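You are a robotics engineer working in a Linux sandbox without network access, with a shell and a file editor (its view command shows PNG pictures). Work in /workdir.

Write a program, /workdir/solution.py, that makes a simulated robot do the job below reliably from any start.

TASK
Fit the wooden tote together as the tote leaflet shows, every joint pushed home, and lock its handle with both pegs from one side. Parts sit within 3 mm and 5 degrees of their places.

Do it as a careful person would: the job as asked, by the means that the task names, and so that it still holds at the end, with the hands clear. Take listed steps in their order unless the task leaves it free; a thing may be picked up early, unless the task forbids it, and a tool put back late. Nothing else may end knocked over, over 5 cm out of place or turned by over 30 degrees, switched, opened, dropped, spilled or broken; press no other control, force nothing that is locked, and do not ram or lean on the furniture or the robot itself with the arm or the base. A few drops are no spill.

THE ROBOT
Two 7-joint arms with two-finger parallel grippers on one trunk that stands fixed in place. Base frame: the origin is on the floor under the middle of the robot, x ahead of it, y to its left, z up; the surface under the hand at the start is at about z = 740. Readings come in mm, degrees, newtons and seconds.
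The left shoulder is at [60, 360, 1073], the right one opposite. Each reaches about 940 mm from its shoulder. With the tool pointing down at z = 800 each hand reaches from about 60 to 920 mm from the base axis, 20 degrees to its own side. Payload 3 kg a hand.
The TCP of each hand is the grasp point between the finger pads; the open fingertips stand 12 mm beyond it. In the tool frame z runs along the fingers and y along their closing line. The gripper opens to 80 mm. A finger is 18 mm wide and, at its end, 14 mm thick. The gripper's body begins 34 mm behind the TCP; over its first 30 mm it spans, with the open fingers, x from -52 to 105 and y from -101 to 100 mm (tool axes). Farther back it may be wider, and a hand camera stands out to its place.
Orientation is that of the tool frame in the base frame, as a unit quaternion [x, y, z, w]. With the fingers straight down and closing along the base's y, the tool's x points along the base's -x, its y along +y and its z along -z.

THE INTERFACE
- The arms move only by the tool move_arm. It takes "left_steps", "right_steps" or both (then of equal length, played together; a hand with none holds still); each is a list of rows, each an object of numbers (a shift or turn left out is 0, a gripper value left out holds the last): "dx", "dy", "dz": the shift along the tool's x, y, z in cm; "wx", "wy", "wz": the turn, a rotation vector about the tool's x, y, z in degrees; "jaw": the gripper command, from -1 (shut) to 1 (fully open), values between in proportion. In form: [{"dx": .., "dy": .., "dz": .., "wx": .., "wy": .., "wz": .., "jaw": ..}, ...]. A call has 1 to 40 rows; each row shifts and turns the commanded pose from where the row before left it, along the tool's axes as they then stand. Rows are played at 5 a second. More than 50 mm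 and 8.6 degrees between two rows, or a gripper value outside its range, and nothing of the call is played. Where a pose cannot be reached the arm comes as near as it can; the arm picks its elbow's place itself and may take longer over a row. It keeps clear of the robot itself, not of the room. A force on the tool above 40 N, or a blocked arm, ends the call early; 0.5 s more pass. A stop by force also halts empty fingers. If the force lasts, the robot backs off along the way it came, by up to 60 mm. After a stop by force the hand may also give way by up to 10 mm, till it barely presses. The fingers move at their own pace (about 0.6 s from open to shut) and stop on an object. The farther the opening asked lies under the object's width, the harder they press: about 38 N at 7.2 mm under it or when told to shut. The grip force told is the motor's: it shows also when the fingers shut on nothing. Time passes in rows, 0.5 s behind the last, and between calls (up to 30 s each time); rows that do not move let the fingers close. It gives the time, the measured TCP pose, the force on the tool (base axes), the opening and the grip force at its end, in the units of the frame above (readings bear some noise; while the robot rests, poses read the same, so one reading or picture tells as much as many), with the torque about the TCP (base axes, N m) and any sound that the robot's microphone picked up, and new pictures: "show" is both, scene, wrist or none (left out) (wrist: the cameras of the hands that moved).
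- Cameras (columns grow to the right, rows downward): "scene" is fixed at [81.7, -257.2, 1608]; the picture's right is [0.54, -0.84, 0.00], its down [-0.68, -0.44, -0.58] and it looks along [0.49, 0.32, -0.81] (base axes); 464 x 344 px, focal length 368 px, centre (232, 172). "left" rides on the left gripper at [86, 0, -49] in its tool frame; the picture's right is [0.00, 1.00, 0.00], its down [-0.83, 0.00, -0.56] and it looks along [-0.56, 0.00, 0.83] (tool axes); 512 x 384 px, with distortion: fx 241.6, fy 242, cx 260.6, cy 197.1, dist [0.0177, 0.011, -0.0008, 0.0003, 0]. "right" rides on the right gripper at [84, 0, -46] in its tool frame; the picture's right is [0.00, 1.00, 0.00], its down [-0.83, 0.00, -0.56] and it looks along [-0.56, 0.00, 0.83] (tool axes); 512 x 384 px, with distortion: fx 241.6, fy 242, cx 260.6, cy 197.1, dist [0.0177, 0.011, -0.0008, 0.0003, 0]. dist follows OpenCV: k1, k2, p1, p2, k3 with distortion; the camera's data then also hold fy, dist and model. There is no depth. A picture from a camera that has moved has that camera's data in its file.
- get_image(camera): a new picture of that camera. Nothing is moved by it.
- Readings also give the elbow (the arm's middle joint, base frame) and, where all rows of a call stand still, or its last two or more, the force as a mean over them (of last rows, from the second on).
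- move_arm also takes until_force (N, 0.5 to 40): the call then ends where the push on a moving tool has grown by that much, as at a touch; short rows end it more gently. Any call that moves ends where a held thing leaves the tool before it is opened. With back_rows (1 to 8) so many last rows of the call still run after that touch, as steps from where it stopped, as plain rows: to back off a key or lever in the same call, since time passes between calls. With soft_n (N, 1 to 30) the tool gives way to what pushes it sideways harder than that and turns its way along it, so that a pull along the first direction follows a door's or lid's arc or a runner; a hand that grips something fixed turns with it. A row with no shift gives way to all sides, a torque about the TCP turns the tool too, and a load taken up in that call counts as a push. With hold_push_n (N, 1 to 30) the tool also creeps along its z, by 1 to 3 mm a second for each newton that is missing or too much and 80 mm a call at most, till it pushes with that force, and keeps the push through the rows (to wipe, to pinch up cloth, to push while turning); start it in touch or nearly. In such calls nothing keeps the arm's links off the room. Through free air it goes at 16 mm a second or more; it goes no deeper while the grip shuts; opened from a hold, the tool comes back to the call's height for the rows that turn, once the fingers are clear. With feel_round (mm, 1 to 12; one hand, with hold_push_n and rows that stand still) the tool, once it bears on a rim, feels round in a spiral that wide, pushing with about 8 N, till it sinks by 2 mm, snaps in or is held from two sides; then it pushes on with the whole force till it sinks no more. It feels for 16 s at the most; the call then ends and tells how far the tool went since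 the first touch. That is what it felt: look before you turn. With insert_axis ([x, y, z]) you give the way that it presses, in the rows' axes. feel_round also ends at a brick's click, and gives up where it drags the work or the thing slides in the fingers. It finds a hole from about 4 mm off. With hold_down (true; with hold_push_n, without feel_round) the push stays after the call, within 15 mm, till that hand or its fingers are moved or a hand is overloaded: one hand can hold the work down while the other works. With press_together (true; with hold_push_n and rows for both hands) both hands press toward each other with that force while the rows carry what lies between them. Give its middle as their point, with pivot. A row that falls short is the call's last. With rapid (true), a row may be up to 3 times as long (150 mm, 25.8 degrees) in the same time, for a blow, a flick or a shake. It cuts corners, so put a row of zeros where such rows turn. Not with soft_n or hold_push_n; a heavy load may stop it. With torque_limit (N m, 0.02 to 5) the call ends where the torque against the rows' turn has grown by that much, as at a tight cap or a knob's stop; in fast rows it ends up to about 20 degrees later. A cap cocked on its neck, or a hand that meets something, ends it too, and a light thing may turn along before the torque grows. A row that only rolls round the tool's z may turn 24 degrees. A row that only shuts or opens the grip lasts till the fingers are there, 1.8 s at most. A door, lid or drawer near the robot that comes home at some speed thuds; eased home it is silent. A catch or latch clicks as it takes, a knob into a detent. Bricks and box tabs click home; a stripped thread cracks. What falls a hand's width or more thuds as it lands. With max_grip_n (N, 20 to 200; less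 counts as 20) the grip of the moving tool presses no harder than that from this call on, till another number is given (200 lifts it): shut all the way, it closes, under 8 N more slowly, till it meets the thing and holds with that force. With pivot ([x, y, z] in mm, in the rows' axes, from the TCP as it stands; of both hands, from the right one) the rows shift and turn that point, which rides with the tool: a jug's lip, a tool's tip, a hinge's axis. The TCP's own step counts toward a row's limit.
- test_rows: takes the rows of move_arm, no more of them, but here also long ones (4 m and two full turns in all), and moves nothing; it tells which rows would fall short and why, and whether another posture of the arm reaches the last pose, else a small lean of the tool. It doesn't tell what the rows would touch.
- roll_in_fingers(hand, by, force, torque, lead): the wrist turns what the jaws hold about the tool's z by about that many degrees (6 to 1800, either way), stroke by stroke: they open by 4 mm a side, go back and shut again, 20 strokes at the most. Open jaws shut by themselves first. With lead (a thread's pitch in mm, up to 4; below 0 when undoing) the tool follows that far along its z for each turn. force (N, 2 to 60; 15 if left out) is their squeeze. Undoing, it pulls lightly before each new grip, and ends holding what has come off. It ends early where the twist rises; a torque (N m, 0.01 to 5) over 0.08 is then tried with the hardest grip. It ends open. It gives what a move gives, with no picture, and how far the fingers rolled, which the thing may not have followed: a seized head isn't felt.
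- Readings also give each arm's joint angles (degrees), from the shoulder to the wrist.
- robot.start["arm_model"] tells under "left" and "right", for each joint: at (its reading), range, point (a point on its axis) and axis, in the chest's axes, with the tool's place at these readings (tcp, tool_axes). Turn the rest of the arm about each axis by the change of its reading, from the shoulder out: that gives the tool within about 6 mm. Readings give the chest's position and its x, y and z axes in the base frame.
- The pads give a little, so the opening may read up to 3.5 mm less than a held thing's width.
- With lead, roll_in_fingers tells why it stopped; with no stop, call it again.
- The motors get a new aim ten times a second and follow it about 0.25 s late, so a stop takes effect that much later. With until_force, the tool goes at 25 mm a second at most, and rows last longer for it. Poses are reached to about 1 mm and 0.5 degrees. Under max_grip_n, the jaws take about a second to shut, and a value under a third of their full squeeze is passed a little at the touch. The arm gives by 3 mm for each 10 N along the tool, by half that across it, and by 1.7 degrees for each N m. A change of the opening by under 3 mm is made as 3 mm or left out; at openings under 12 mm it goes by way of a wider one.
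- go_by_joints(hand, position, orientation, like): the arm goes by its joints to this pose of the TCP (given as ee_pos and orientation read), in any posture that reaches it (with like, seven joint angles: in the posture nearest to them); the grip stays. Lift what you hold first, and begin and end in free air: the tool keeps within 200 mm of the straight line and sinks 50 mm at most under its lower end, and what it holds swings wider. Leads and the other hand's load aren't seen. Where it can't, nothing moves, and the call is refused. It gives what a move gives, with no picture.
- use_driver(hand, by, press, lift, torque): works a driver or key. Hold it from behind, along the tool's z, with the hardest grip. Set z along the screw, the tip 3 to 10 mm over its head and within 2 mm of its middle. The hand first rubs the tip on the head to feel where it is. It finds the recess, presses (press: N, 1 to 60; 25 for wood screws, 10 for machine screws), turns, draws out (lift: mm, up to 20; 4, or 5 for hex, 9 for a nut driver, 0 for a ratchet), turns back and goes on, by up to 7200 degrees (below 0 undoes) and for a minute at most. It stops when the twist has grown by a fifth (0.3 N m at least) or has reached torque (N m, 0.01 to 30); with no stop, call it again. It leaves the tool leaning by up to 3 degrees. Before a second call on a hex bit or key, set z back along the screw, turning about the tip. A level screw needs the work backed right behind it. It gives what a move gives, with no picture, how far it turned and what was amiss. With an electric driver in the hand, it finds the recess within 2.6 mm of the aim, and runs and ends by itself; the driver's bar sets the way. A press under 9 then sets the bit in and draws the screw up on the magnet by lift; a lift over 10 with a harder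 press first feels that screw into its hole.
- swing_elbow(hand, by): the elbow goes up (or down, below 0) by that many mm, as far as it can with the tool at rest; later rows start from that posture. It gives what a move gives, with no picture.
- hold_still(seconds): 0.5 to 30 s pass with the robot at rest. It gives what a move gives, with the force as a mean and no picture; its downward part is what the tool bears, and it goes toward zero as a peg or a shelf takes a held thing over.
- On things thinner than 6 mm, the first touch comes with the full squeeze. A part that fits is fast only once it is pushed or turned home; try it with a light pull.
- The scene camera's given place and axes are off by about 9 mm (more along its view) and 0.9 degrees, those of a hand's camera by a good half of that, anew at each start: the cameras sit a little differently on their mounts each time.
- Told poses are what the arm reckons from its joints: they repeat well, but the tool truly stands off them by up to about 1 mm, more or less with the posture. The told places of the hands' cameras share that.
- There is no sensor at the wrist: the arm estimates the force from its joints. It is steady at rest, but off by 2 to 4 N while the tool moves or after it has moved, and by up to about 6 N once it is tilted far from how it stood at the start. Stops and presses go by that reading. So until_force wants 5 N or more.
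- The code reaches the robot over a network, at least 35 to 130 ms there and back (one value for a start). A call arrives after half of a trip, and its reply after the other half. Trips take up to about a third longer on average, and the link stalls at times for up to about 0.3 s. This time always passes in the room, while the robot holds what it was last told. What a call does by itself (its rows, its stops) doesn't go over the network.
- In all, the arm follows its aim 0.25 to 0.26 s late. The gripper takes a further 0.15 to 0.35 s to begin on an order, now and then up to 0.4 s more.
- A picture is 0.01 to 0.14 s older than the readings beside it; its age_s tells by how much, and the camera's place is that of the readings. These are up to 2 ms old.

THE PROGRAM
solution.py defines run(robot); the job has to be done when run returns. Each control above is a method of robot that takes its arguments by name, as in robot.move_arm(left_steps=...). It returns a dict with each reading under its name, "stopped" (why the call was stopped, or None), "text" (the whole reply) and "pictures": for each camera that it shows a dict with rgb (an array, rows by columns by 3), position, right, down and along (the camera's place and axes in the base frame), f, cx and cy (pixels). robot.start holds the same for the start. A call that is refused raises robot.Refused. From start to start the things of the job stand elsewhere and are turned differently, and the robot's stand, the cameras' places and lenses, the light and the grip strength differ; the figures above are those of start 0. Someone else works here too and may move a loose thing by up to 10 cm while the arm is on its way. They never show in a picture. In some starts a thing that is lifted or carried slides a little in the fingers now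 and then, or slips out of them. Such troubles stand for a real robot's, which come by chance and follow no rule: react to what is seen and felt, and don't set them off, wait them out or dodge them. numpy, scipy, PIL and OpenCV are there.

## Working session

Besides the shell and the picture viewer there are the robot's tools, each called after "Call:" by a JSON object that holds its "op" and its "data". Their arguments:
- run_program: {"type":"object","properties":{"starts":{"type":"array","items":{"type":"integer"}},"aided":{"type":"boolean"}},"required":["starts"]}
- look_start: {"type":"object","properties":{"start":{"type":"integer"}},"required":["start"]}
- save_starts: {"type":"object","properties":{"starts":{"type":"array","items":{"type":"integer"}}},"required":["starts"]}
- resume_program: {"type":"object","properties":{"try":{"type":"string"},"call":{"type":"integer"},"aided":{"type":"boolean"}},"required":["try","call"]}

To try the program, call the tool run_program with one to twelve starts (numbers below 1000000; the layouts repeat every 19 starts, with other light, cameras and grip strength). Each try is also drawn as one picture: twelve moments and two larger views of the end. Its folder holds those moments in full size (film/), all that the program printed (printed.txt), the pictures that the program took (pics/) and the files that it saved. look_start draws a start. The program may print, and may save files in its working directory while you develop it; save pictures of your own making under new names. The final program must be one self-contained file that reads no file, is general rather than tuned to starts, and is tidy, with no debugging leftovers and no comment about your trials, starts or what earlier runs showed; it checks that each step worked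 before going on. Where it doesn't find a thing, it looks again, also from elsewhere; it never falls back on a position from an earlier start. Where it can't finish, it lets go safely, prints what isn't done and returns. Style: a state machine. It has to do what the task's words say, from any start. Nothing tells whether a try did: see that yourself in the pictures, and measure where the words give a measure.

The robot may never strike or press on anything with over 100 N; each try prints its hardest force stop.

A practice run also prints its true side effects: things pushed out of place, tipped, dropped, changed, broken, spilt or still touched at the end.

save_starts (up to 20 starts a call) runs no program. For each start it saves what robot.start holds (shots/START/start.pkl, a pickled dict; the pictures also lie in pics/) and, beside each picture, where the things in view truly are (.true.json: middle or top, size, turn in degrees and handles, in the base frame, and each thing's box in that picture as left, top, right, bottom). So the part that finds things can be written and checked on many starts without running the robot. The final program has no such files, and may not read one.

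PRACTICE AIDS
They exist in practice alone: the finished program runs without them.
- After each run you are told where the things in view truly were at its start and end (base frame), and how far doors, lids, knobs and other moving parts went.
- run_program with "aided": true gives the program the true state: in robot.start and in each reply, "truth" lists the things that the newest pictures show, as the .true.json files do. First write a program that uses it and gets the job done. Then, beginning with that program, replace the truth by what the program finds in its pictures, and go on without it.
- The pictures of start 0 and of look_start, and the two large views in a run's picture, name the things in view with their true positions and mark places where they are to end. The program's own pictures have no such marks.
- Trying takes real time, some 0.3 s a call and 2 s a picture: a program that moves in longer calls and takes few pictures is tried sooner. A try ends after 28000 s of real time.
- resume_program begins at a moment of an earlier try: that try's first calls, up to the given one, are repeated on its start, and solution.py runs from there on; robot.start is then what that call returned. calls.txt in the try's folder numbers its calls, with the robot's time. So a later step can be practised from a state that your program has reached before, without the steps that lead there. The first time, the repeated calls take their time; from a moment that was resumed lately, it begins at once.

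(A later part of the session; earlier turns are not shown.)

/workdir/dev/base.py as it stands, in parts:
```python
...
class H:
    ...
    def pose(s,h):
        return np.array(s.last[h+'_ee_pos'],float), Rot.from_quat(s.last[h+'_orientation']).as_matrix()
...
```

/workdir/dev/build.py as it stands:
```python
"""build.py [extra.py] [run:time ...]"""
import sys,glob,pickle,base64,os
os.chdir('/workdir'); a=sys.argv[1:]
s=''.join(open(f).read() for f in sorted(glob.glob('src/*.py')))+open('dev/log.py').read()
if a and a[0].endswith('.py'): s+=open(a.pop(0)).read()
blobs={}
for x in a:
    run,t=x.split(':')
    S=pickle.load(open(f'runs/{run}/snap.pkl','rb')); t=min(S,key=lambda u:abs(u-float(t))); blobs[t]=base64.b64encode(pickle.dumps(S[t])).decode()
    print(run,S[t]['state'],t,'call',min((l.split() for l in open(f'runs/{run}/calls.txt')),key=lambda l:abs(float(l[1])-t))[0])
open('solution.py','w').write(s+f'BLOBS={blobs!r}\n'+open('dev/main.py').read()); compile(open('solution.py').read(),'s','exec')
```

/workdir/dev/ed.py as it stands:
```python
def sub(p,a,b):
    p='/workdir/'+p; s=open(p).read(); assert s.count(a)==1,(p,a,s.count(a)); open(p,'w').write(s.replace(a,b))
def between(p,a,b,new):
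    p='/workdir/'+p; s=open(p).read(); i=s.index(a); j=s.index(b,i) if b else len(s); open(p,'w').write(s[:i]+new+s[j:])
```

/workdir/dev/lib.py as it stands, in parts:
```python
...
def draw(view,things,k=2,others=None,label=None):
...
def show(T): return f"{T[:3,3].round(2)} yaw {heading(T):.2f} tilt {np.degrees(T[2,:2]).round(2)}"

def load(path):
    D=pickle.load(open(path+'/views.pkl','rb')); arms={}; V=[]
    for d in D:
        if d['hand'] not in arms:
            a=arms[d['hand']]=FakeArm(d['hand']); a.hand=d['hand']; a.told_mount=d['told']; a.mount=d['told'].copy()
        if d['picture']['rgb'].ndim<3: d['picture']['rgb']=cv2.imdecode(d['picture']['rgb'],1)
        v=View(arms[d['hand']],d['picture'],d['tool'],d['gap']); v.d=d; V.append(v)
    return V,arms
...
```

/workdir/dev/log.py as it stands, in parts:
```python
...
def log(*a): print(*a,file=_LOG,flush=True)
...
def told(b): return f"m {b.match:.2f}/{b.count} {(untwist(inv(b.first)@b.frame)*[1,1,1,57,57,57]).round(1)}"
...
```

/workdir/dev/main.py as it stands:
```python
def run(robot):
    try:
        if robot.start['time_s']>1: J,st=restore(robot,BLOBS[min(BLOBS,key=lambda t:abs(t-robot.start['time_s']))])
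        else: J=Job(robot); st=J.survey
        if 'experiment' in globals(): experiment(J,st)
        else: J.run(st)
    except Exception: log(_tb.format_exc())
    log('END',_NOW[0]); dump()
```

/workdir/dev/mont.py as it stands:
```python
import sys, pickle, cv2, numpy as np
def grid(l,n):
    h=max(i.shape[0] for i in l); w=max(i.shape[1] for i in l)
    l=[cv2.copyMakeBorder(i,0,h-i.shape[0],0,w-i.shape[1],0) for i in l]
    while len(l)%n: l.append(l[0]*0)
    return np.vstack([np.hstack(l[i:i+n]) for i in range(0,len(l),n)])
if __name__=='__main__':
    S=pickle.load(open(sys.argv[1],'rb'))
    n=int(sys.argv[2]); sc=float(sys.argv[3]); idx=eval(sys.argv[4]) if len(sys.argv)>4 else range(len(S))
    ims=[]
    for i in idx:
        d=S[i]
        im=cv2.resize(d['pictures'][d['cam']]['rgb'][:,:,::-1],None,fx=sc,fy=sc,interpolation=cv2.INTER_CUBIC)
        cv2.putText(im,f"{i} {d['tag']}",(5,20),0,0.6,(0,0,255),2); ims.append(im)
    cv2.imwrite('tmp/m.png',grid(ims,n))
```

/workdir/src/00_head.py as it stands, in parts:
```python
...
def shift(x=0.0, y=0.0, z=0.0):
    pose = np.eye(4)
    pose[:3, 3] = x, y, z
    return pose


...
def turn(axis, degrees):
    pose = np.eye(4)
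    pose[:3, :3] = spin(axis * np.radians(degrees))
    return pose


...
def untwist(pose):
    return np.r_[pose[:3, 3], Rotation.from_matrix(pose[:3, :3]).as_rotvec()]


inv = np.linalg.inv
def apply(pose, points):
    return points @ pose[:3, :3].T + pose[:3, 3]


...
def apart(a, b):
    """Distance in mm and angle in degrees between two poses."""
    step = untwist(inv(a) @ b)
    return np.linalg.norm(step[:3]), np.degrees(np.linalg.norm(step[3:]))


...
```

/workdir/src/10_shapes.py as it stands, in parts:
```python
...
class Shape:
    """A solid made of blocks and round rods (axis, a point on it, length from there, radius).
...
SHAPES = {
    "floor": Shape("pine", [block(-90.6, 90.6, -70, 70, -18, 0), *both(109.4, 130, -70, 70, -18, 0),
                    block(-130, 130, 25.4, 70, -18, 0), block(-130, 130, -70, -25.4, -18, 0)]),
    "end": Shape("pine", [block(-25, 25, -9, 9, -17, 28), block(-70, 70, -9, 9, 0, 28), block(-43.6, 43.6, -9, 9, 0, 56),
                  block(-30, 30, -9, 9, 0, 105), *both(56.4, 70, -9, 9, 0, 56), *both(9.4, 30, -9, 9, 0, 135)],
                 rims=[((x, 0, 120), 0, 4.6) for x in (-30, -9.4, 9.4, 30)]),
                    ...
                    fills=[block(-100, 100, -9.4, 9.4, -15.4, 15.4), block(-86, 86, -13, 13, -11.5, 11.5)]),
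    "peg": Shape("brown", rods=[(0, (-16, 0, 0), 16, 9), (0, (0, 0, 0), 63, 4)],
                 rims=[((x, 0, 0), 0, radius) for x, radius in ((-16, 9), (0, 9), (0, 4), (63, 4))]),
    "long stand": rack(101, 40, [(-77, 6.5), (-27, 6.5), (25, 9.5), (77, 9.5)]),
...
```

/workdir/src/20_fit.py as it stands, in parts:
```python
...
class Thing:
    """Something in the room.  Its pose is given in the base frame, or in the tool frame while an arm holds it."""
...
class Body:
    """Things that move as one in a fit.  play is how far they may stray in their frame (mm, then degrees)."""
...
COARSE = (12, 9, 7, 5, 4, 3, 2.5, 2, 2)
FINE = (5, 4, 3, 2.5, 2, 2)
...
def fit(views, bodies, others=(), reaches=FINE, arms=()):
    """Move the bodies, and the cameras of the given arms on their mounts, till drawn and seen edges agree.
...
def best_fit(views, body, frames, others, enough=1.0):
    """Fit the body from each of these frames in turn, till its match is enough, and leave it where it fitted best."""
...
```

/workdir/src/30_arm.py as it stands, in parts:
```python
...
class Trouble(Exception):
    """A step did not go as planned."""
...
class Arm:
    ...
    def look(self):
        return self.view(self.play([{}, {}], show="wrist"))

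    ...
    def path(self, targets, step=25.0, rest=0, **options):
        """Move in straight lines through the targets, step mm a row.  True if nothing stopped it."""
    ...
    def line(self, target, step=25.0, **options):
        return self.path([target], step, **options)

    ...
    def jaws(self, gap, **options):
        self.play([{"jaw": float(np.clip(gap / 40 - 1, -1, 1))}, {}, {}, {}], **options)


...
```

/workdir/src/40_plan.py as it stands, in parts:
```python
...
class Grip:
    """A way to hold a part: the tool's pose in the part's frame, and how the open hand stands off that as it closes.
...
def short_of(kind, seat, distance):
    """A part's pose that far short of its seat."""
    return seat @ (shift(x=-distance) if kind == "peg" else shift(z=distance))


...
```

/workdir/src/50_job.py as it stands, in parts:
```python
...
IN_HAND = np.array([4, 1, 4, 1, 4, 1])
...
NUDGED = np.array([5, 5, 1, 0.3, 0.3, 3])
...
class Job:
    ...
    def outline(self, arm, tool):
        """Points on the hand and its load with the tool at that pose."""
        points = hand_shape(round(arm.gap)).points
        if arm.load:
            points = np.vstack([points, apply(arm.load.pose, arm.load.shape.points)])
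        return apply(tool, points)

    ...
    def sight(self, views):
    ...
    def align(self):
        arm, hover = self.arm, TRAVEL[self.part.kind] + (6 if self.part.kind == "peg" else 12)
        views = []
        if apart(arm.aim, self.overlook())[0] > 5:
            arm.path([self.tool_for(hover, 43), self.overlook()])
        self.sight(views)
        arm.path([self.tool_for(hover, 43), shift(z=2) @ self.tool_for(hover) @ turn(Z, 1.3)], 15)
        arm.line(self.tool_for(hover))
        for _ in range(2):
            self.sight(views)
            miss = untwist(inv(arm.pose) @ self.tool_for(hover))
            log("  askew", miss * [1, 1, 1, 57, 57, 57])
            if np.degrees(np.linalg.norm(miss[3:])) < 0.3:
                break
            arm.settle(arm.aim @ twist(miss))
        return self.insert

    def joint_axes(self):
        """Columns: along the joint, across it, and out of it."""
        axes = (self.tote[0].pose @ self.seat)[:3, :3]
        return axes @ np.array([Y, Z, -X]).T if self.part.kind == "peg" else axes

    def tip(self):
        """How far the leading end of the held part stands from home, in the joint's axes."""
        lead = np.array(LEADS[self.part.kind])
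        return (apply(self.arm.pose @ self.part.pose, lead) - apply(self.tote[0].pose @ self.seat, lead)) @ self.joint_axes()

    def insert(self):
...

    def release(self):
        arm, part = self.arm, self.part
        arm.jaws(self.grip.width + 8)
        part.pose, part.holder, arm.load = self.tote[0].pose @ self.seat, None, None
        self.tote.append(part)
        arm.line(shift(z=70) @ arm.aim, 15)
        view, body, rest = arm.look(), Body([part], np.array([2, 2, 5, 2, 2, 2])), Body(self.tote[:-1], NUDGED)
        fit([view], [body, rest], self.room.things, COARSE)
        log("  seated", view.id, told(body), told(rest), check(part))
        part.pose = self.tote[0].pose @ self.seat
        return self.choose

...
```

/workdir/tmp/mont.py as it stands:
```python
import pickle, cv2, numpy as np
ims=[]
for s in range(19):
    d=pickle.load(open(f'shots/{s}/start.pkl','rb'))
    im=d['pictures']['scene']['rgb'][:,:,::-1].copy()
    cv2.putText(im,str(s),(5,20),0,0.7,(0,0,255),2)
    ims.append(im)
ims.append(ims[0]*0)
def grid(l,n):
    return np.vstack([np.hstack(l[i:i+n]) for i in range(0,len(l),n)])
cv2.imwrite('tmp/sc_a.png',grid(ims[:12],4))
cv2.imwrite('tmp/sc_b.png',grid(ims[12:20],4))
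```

View /workdir/tmp/m.png

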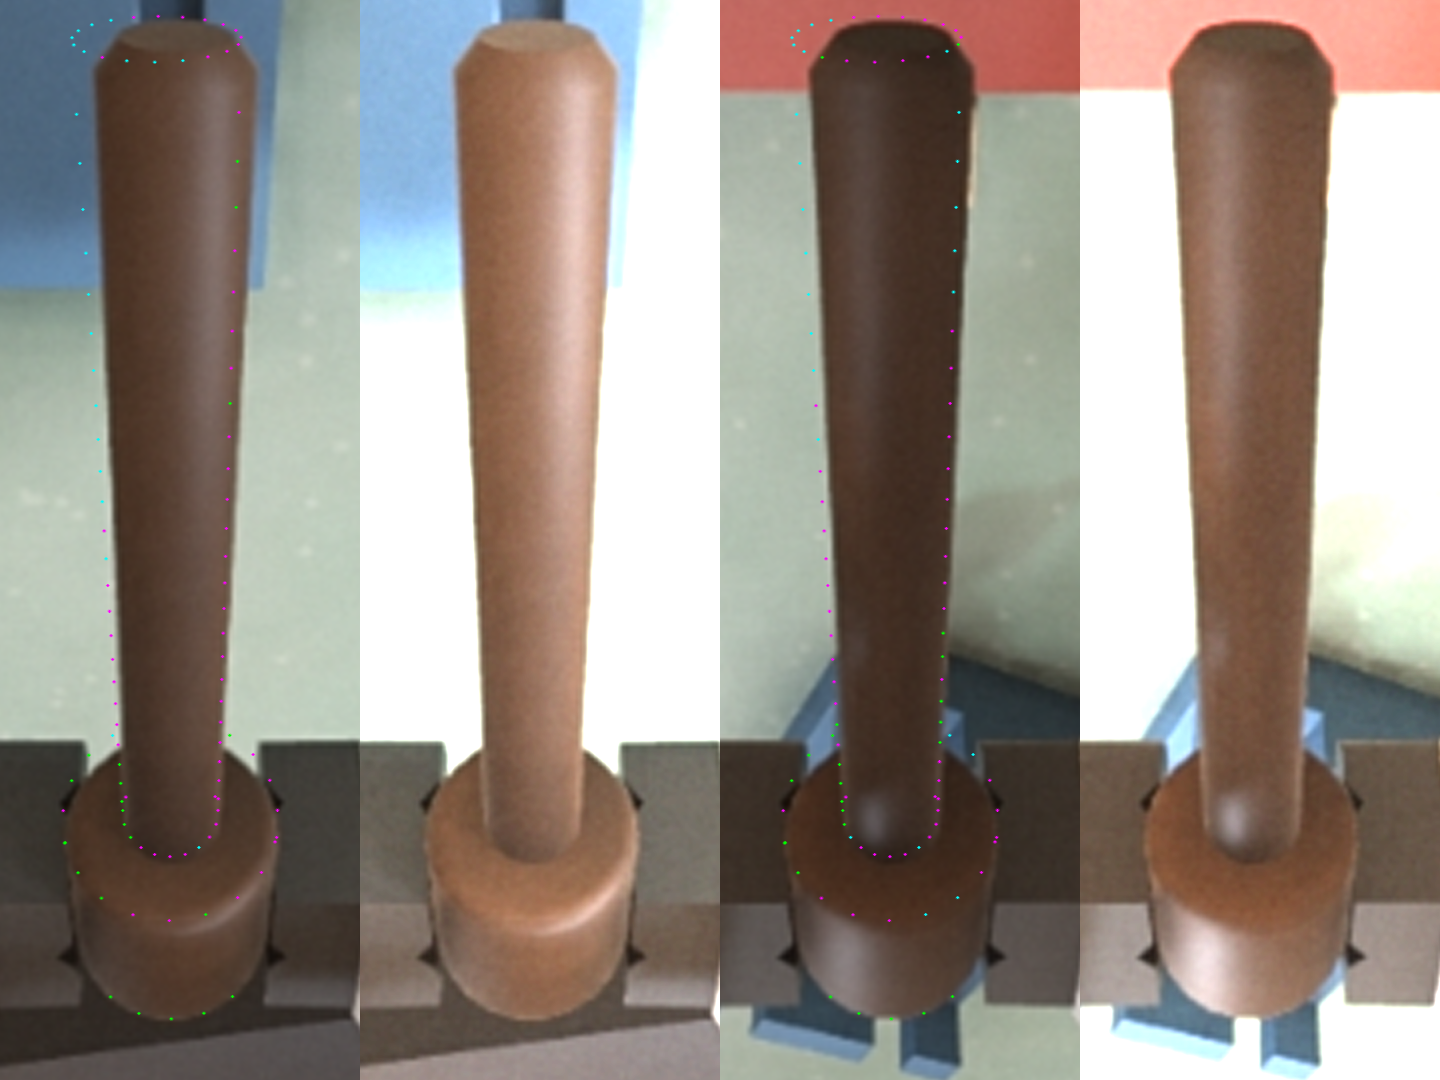

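```bash
cd /workdir/dev; cat > /tmp/a.py <<'E'
import sys; sys.path.insert(0,'/workdir/dev')
from lib import *
V=load('/workdir/runs/025_start2')[0]; W=load('/workdir/runs/022_start2')[0]; U=load('/workdir/runs/026_start2')[0]
views=[V[7],V[8],V[10],W[7],W[10],W[15],W[16],U[2]]
g=Grip((-13,0,0),180,0,18,28)
for R,rr,inset,rt in ((9,9,0,4),(9,8.6,0.4,2.8),(9,8.7,0.3,2.9),(8.9,8.5,0.3,2.8),(9,8.3,0,2.8),(9,9,0.8,2.8)):
    SHAPES['peg']=Shape('brown',rods=[(0,(-16,0,0),16,R-0.0),(0,(0,0,0),61,4)],rims=[((x,0,0),0,r) for x,r in ((-16+inset,rr),(-inset,rr),(0,4),(63,rt))])
    out=[]
    for v in views:
        v.arm.mount=v.d['mount']; t=Thing('peg',inv(g.tool),v.arm); b=Body([t],IN_HAND,np.eye(4)); fit([v],[b],[],COARSE+FINE)
        s=untwist(b.frame); out.append([b.match,s[0],s[2],57*s[4],57*s[5],apply(t.pose,np.array([60,0,0.]))[2]])
    print((R,rr,inset,rt),np.mean(out,0),np.std(out,0))
E
python /tmp/a.py
```

```text
(9, 9, 0, 4) [ 0.74 -0.59 -0.98 -1.65  0.17  1.13] [0.01 0.41 0.43 0.59 0.6  0.45]
(9, 8.6, 0.4, 2.8) [ 0.93 -0.11 -0.72 -1.21  0.22  0.84] [0.05 0.61 0.67 0.48 0.55 0.28]
(9, 8.7, 0.3, 2.9) [ 0.86 -0.15 -0.9  -1.43  0.21  0.94] [0.01 0.61 0.24 0.27 0.59 0.32]
(8.9, 8.5, 0.3, 2.8) [ 0.89 -0.12 -1.03 -1.52  0.22  0.92] [0.02 0.61 0.16 0.14 0.58 0.28]
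(9, 8.3, 0, 2.8) [ 0.88 -0.12 -1.   -1.48  0.22  0.9 ] [0.04 0.61 0.16 0.13 0.58 0.28]
(9, 9, 0.8, 2.8) [ 0.88 -0.11 -0.98 -1.44  0.18  0.86] [0.03 0.6  0.28 0.21 0.59 0.25]
```

```bash
cd /workdir; cat > tmp/p.py <<'E'
import sys; sys.path.insert(0,'dev')
from ed import *
f='src/10_shapes.py'
sub(f,'(0, (0, 0, 0), 63, 4)]','(0, (0, 0, 0), 61, 4)]')
sub(f,'((-16, 9), (0, 9), (0, 4), (63, 4))','((-15.6, 8.6), (-0.4, 8.6), (0, 4), (63, 2.8))')
f='src/50_job.py'
sub(f,'''        return self.insert

''','''        return self.start_peg if self.part.kind == "peg" else self.insert

''')
sub(f,'''    def release(self):''','''    def start_peg(self):
        arm, axes = self.arm, self.joint_axes()
        arm.jaws(15.5)
        log("    gap", arm.gap)
        arm.line(shift(*axes @ ((0, 0, 75) - self.tip())) @ arm.aim, 8)
        for distance in (70, 67, 64.5, 58, 49):
            miss = -self.tip() * (distance > 60, distance > 60, 1)
            arm.line(shift(*axes @ ((0, 0, distance) + miss)) @ arm.aim, 3, rest=2)
            log("    ", distance, self.tip(), arm.force @ axes)
        self.sight([])
        log("    started", self.tip())
        if self.tip()[2] > 55:
            arm.line(shift(*axes[:, 2] * 25) @ arm.aim, 8)
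            raise Trouble("the peg did not go in")
        return self.push_peg

    def push_peg(self):
        arm, part, axes = self.arm, self.part, self.joint_axes()
        distance = self.tip()[2]
        arm.jaws(28)
        part.pose, part.holder, arm.load = arm.pose @ part.pose, None, None
        arm.line(shift(*axes[:, 2] * 17) @ arm.aim, 8)
        arm.jaws(0)
        home = shift(*axes[:, 2] * -(distance + 5)) @ arm.aim
        for distance in (36, 18, 0, -2):
            arm.line(shift(*axes[:, 2] * distance) @ home, 4, rest=2)
            view = arm.look()
            tote = Body(self.tote, NUDGED)
            fit([view], [tote], [t for t in self.room.things if t is not part], COARSE)
            peg = Body([part], np.array([4, 1, 1, 0.1, 2, 2]))
            best_fit([view], peg, [short_of("peg", self.tote[0].pose @ self.seat, max(distance, 0) + d) for d in (0, 5, 10)], self.room.things)
            log("    pushed", distance, view.id, told(tote), round(peg.match, 2), peg.count, untwist(inv(self.tote[0].pose @ self.seat) @ part.pose) * [1, 1, 1, 57, 57, 57], arm.force @ axes)
        arm.line(shift(*axes[:, 2] * 8) @ arm.aim, 8)
        return self.release

    def release(self):''')
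sub(f,'''        arm.jaws(self.grip.width + 8)
''','''        if arm.load:
            arm.jaws(self.grip.width + 8)
''')
E
python tmp/p.py; python dev/build.py 025_start2:486.7 019_start2:444.1 019_start0:423.6 019_start4:440 019_start7:405 019_start10:428.9
```

```text
025_start2 fetch 486.7 call 326
019_start2 bring 444.1 call 296
019_start0 bring 423.6 call 283
019_start4 bring 440.0 call 297
019_start7 bring 405.0 call 287
019_start10 bring 428.9 call 289
```

Call:
{"op": "resume_program", "data": {"try": "runs/025_start2", "call": 326}}

```text
start 2: the program ran to its end; ended at 531 s after 31 calls; force stops 0; side effects: tote peg2 is still touched; picture: runs/027_start2/film.png
truly, at the start (base frame, mm): tote floor middle [440.0, 216.0, 749.0], turned 27.0 degrees; tote end middle [607.0, 651.0, 819.0], turned -21.0 degrees; tote side middle [644.0, -5.0, 788.0], turned -88.0 degrees; tote divider middle [570.0, 554.0, 788.0], turned -21.0 degrees; locking peg middle [496.0, 10.0, 760.0], turned 74.0 degrees; tote end middle [589.0, 603.0, 819.0], turned -21.0 degrees; tote side middle [696.0, -4.0, 788.0], turned -88.0 degrees; tote divider middle [552.0, 508.0, 788.0], turned -21.0 degrees; locking peg middle [482.0, -37.0, 760.0], turned 74.0 degrees; tote lid middle [736.0, 364.0, 756.0], turned -28.0 degrees; tote handle middle [761.0, 24.0, 755.0], turned -93.0 degrees; wing nut middle [559.0, -280.0, 752.0], turned 110.0 degrees; round spacer middle [632.0, -285.0, 750.0], turned 90.0 degrees; round spacer middle [702.0, -285.0, 750.0], turned 90.0 degrees; peg rest middle [492.0, -15.0, 750.0], turned -106.0 degrees; wing nut middle [559.0, -355.0, 752.0], turned 110.0 degrees
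truly, at the end (base frame, mm): tote floor middle [438.0, 221.0, 749.0], turned 30.0 degrees; tote end middle [350.0, 171.0, 817.0], turned 120.0 degrees; tote side middle [462.0, 179.0, 788.0], turned 30.0 degrees; tote divider middle [405.0, 203.0, 786.0], turned -60.0 degrees; locking peg middle [496.0, 8.0, 760.0], turned 73.0 degrees; tote end middle [523.0, 273.0, 819.0], turned 120.0 degrees; tote side middle [412.0, 265.0, 786.0], turned -150.0 degrees; tote divider middle [470.0, 241.0, 787.0], turned -60.0 degrees; locking peg middle [553.0, 212.0, 881.0], turned -153.0 degrees; tote lid middle [436.0, 222.0, 826.0], turned 30.0 degrees; tote handle middle [436.0, 223.0, 879.0], turned 31.0 degrees; short board stand middle [670.0, -4.0, 758.0], turned 2.0 degrees; peg rest middle [492.0, -16.0, 750.0], turned -108.0 degrees; tote leaflet middle [943.0, 276.0, 873.0], turned -90.0 degrees; long board stand middle [580.0, 580.0, 758.0], turned -111.0 degrees
```

```bash
cd /workdir; cat runs/027_start2/log.txt | cut -c1-170 | grep -v "^==\|askew\|see peg" | head -70
```

```text
  gap 17.0 [-0.2 -0.9  2.9]
  in hand 2 m 0.78/82 [ 0.2  0.   0.7 -0.  -0.8  0.9] 17.0
  in hand 3 m 0.94/81 [ 0.9 -0.  -0.5  0.  -0.2 -0.1] 17.0
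  tote m 0.87/260 [-0.1 -0.1  0.9 -0.1  0.   0.1] 
  in hand 4 m 0.89/81 [ 0.   0.  -0.1  0.  -0.2 -0.1] 17.0
  tote m 0.80/450 [-0.2 -0.  -0.   0.   0.2  0. ] 
  in hand 5 m 0.91/81 [ 0.   0.   0.   0.   0.1 -0. ] 17.0
  tote m 0.78/638 [-0.   0.1 -0.3  0.2  0.1  0. ] 
    gap 17.4
     70 [-0.15 -0.27 70.05] [-0.72  1.89  1.04]
     67 [ 0.33  0.34 67.09] [ 0.03  1.   -0.58]
     64.5 [-0.42  0.33 64.33] [1.47 1.81 0.7 ]
     58 [ 0.56  0.65 58.41] [-0.04  0.89  3.85]
     49 [ 0.09  0.46 48.62] [-0.09  0.69  3.31]
  in hand 6 m 0.82/49 [ 1.1  0.  -0.6  0.   0.9 -0.3] 17.4
  tote m 0.21/161 [-2.3 -2.3  0.6 -0.1  0.4 -1.4] 
Trouble: the tote is not where it was
END 531.4
```

```bash
cd /workdir; cat > tmp/p.py <<'E'
import sys; sys.path.insert(0,'dev')
from ed import *
f='src/50_job.py'
between(f,'''        for distance in (70, 67, 64.5, 58, 49):''','''        log("    started"''','''        end = min((thing for thing in self.tote if thing.kind == "end"), key=lambda end: apart(end.pose, self.tote[0].pose @ self.seat)[0])
        upright = Thing("end", end.pose)
        body = Body([upright], np.array([0.5, 0.5, 0.3, 1, 0.2, 0.5]))
        fit([arm.look()], [body], [thing for thing in self.room.things if thing is not end], FINE)
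        hole = apply(self.tote[0].pose @ self.seat, np.zeros(3))
        off = (apply(upright.pose @ inv(end.pose), hole) - hole) @ axes * (1, 0, 0)
        log("    upright", told(body), off)
        for distance in (70, 67, 64.5):
            arm.line(shift(*axes @ ((0, 0, distance) + off - self.tip())) @ arm.aim, 3, rest=2)
            log("    ", distance, self.tip(), arm.force @ axes)
        peg = arm.aim @ self.part.pose
        for ahead, angle in ((1.5, 14), (3, -14), (4.5, 14), (6, -14), (9, 14), (13, -14), (16, 0)):
            arm.line(peg @ shift(ahead) @ turn(X, angle) @ inv(self.part.pose), rest=2)
            log("    ", 64.5 - ahead, self.tip(), arm.force @ axes)
        self.sight([])
''')
E
python tmp/p.py; python dev/build.py 025_start2:486.7 019_start2:444.1 019_start0:423.6 019_start4:440 019_start7:405 019_start10:428.9 >/dev/null
```

```text
(no output)
```

Call:
{"op": "resume_program", "data": {"try": "runs/025_start2", "call": 326}}

```text
start 2: the program ran to its end; ended at 538 s after 32 calls; force stops 0; side effects: tote peg2 is still touched; picture: runs/028_start2/film.png
truly, at the start (base frame, mm): tote floor middle [440.0, 216.0, 749.0], turned 27.0 degrees; tote end middle [607.0, 651.0, 819.0], turned -21.0 degrees; tote side middle [644.0, -5.0, 788.0], turned -88.0 degrees; tote divider middle [570.0, 554.0, 788.0], turned -21.0 degrees; locking peg middle [496.0, 10.0, 760.0], turned 74.0 degrees; tote end middle [589.0, 603.0, 819.0], turned -21.0 degrees; tote side middle [696.0, -4.0, 788.0], turned -88.0 degrees; tote divider middle [552.0, 508.0, 788.0], turned -21.0 degrees; locking peg middle [482.0, -37.0, 760.0], turned 74.0 degrees; tote lid middle [736.0, 364.0, 756.0], turned -28.0 degrees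; tote handle middle [761.0, 24.0, 755.0], turned -93.0 degrees; wing nut middle [559.0, -280.0, 752.0], turned 110.0 degrees; round spacer middle [632.0, -285.0, 750.0], turned 90.0 degrees; round spacer middle [702.0, -285.0, 750.0], turned 90.0 degrees; peg rest middle [492.0, -15.0, 750.0], turned -106.0 degrees; wing nut middle [559.0, -355.0, 752.0], turned 110.0 degrees
truly, at the end (base frame, mm): tote floor middle [438.0, 221.0, 749.0], turned 30.0 degrees; tote end middle [351.0, 171.0, 817.0], turned 120.0 degrees; tote side middle [463.0, 178.0, 788.0], turned 30.0 degrees; tote divider middle [405.0, 203.0, 786.0], turned -60.0 degrees; locking peg middle [496.0, 10.0, 760.0], turned 74.0 degrees; tote end middle [524.0, 273.0, 819.0], turned 120.0 degrees; tote side middle [413.0, 265.0, 786.0], turned -150.0 degrees; tote divider middle [471.0, 241.0, 787.0], turned -60.0 degrees; locking peg middle [555.0, 213.0, 881.0], turned -153.0 degrees; tote lid middle [437.0, 222.0, 826.0], turned 30.0 degrees; tote handle middle [437.0, 223.0, 879.0], turned 31.0 degrees; short board stand middle [670.0, -4.0, 758.0], turned 2.0 degrees; peg rest middle [492.0, -15.0, 750.0], turned -106.0 degrees; tote leaflet middle [943.0, 276.0, 873.0], turned -90.0 degrees; long board stand middle [580.0, 580.0, 758.0], turned -111.0 degrees
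```

```bash
cd /workdir; cat runs/028_start2/log.txt | cut -c1-170 | grep -v "^==\|askew\|see peg" | tail -n +9 | head -70
```

```text
     70 [-0.36  0.6  69.94] [0.72 2.1  0.75]
     67 [-0.36  0.3  67.35] [-0.29  2.3   2.06]
     64.5 [-1.2  -0.8  64.41] [-0.21  2.8   1.34]
     63.0 [-0.8  -0.52 62.84] [ 0.58  0.1  -0.41]
     61.5 [-1.14  0.44 61.42] [0.66 1.6  2.58]
     60.0 [-0.97  0.16 60.21] [0.45 1.4  3.26]
     58.5 [-1.09 -0.62 58.55] [-0.88  1.3   1.35]
     55.5 [-1.11 -0.32 56.36] [-0.97  2.2   1.4 ]
     51.5 [-0.91 -0.54 51.84] [0.74 2.2  1.87]
     48.5 [-0.81 -0.41 48.88] [-1.53  0.8   2.26]
  in hand 6 m 0.83/47 [ 2.1  0.1 -0.4  0.   1.5 -0.1] 17.4
  tote m 0.19/166 [-1.5 -2.  -0.3 -0.1  0.  -1.1] 
Trouble: the tote is not where it was
END 537.7
```

```bash
cd /workdir/dev; grep upright ../runs/028_start2/log.txt; cat > /tmp/a.py <<'E'
import sys; sys.path.insert(0,'/workdir/dev')
from lib import *
V,A=load('/workdir/runs/024_start2'); v=V[4]; v.arm.mount=v.d['mount']; T=[Thing(k,p) for k,p in v.d['things']]
tote=[t for t in T if t.kind in('floor','end','side','divider','lid')]; h=[t for t in T if t.kind=='handle']
b=Body(tote,NUDGED); c=Body(h,NUDGED); fit([v],[b,c],T,COARSE+FINE); print(b.match,untwist(inv(b.first)@b.frame),c.match,untwist(inv(c.first)@c.frame))
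a=draw(v,tote+h,8)[1200:1900,1840:2300]
V,A=load('/workdir/runs/028_start2'); ims=[a]
for i in (5,6):
    v=V[i]; v.arm.mount=v.d['mount']; T=[Thing(k,p) for k,p in v.d['things']]
    ims.append(draw(v,T,2)[:700,290:750])
cv2.imwrite('/workdir/tmp/m.png',grid(ims,3))
E
python /tmp/a.py
```

```text
    upright m 0.75/37 [-0.  -0.1 -0.   0.3 -0.1  0.1] [-0.8 -0.   0. ]
0.8556096920451078 [ 0.26 -0.81  0.89 -0.    0.    0.  ] 0.8590632120768229 [-1.38 -0.36 -0.16  0.    0.   -0.  ]
```

View /workdir/tmp/m.png

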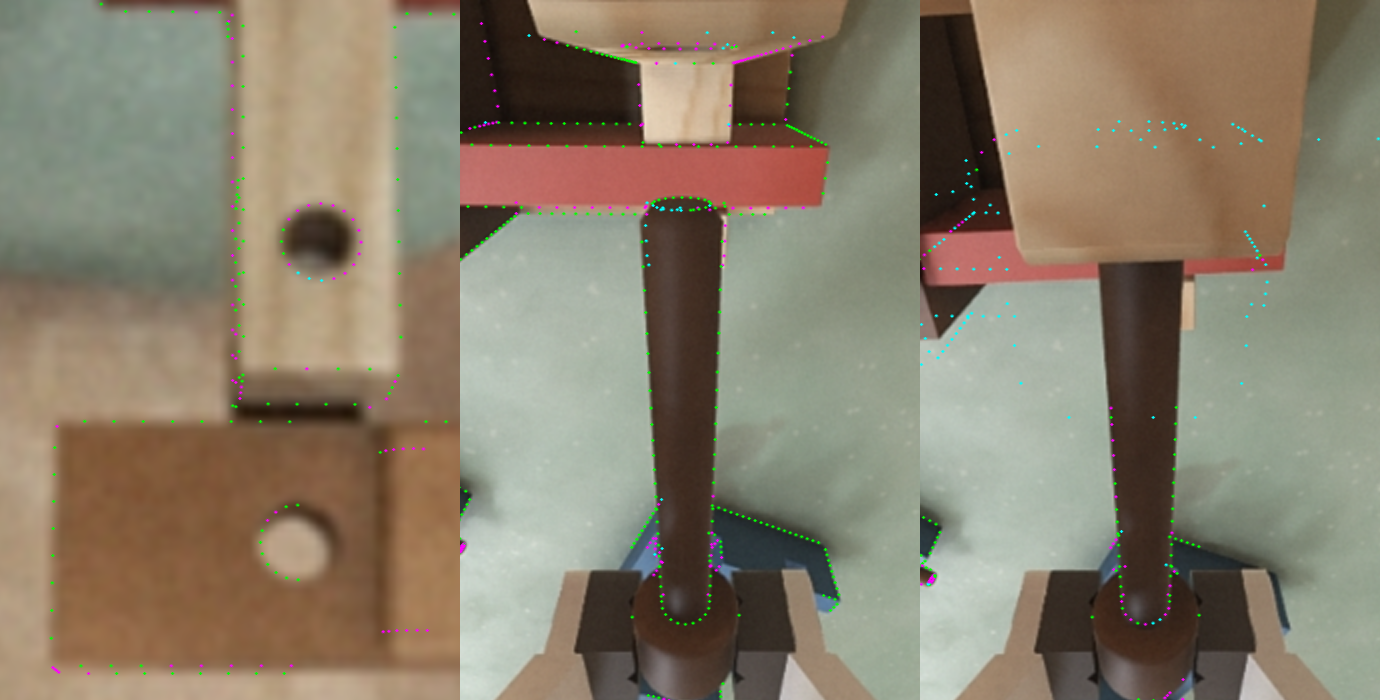

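```bash
cd /workdir/dev; cat > /tmp/a.py <<'E'
import sys; sys.path.insert(0,'/workdir/dev')
from lib import *
ims=[]
for run in ('027_start2','028_start2'):
  V,A=load('/workdir/runs/'+run)
  for i in (5,6) if run[2]=='7' else (5,6,7):
    v=V[i]; v.arm.mount=v.d['mount']; T=[Thing(k,p) for k,p in v.d['things']]
    peg=max((t for t in T if t.kind=='peg'),key=lambda t:t.pose[2,3]); tote=[t for t in T if t.kind in('floor','end','side','divider','lid','handle')]
    F=tote[0].pose; tip=apply(inv(F)@peg.pose,np.array([63.,0,0])); sx,sy=np.sign(tip[:2])
    b=Body(tote,np.array([5,5,2,1,1,3.]))
    fr=[F@shift(-sx*70,-sy*70,-18)@turn(Z,-sx*sy*a)@turn(X,sy*r)@shift(sx*70,sy*70,18)@shift(0,-sy*d) for a in (0,1.5,3) for r in (0,1) for d in (0,2)]
    best_fit([v],b,fr,T); fit([v],[b],T,FINE)
    end=min((t for t in tote if t.kind=='end'),key=lambda e:apart(e.pose,peg.pose)[0]); e=Body([end],np.array([0.5,0.5,0.3,1,0.3,0.5])); fit([v],[e],T,FINE)
    p=Body([peg],np.array([2,1,1,0.1,1,1])); fit([v],[p],T,FINE)
    print(run,i,round(b.match,2),b.count,show(tote[0].pose),'tip in tote',apply(inv(tote[0].pose)@peg.pose,np.array([63.,0,0])),'in end',apply(inv(end.pose)@peg.pose,np.array([63.,0,0])),round(e.match,2),round(p.match,2))
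  ims.append(draw(v,T,1.3))
cv2.imwrite('/workdir/tmp/m.png',grid(ims,2))
E
python /tmp/a.py
```

```text
027_start2 5 0.74 208 [439.77 216.5  759.31] yaw -152.66 tilt [-0.16  0.13] tip in tote [-99.78  36.2  119.89] in end [-36.22   0.33 119.96] 0.83 0.9
027_start2 6 0.71 177 [438.2  222.34 760.99] yaw -149.53 tilt [-0.43  1.03] tip in tote [-97.01  28.3  119.61] in end [-28.31   1.14 119.64] 0.67 0.89
028_start2 5 0.77 242 [439.43 216.36 759.78] yaw -152.56 tilt [ 0.19 -0.11] tip in tote [-99.63  41.85 119.97] in end [-41.83   0.83 120.01] 0.64 0.88
028_start2 6 0.55 180 [437.97 220.94 760.67] yaw -149.61 tilt [-0.1   1.31] tip in tote [-98.84  26.97 120.23] in end [-26.87   1.05 120.55] 0.85 0.85Traceback (most recent call last):
  File "/tmp/a.py", line 7, in <module>
    v=V[i]; v.arm.mount=v.d['mount']; T=[Thing(k,p) for k,p in v.d['things']]
      ~^^^
IndexError: list index out of range
```

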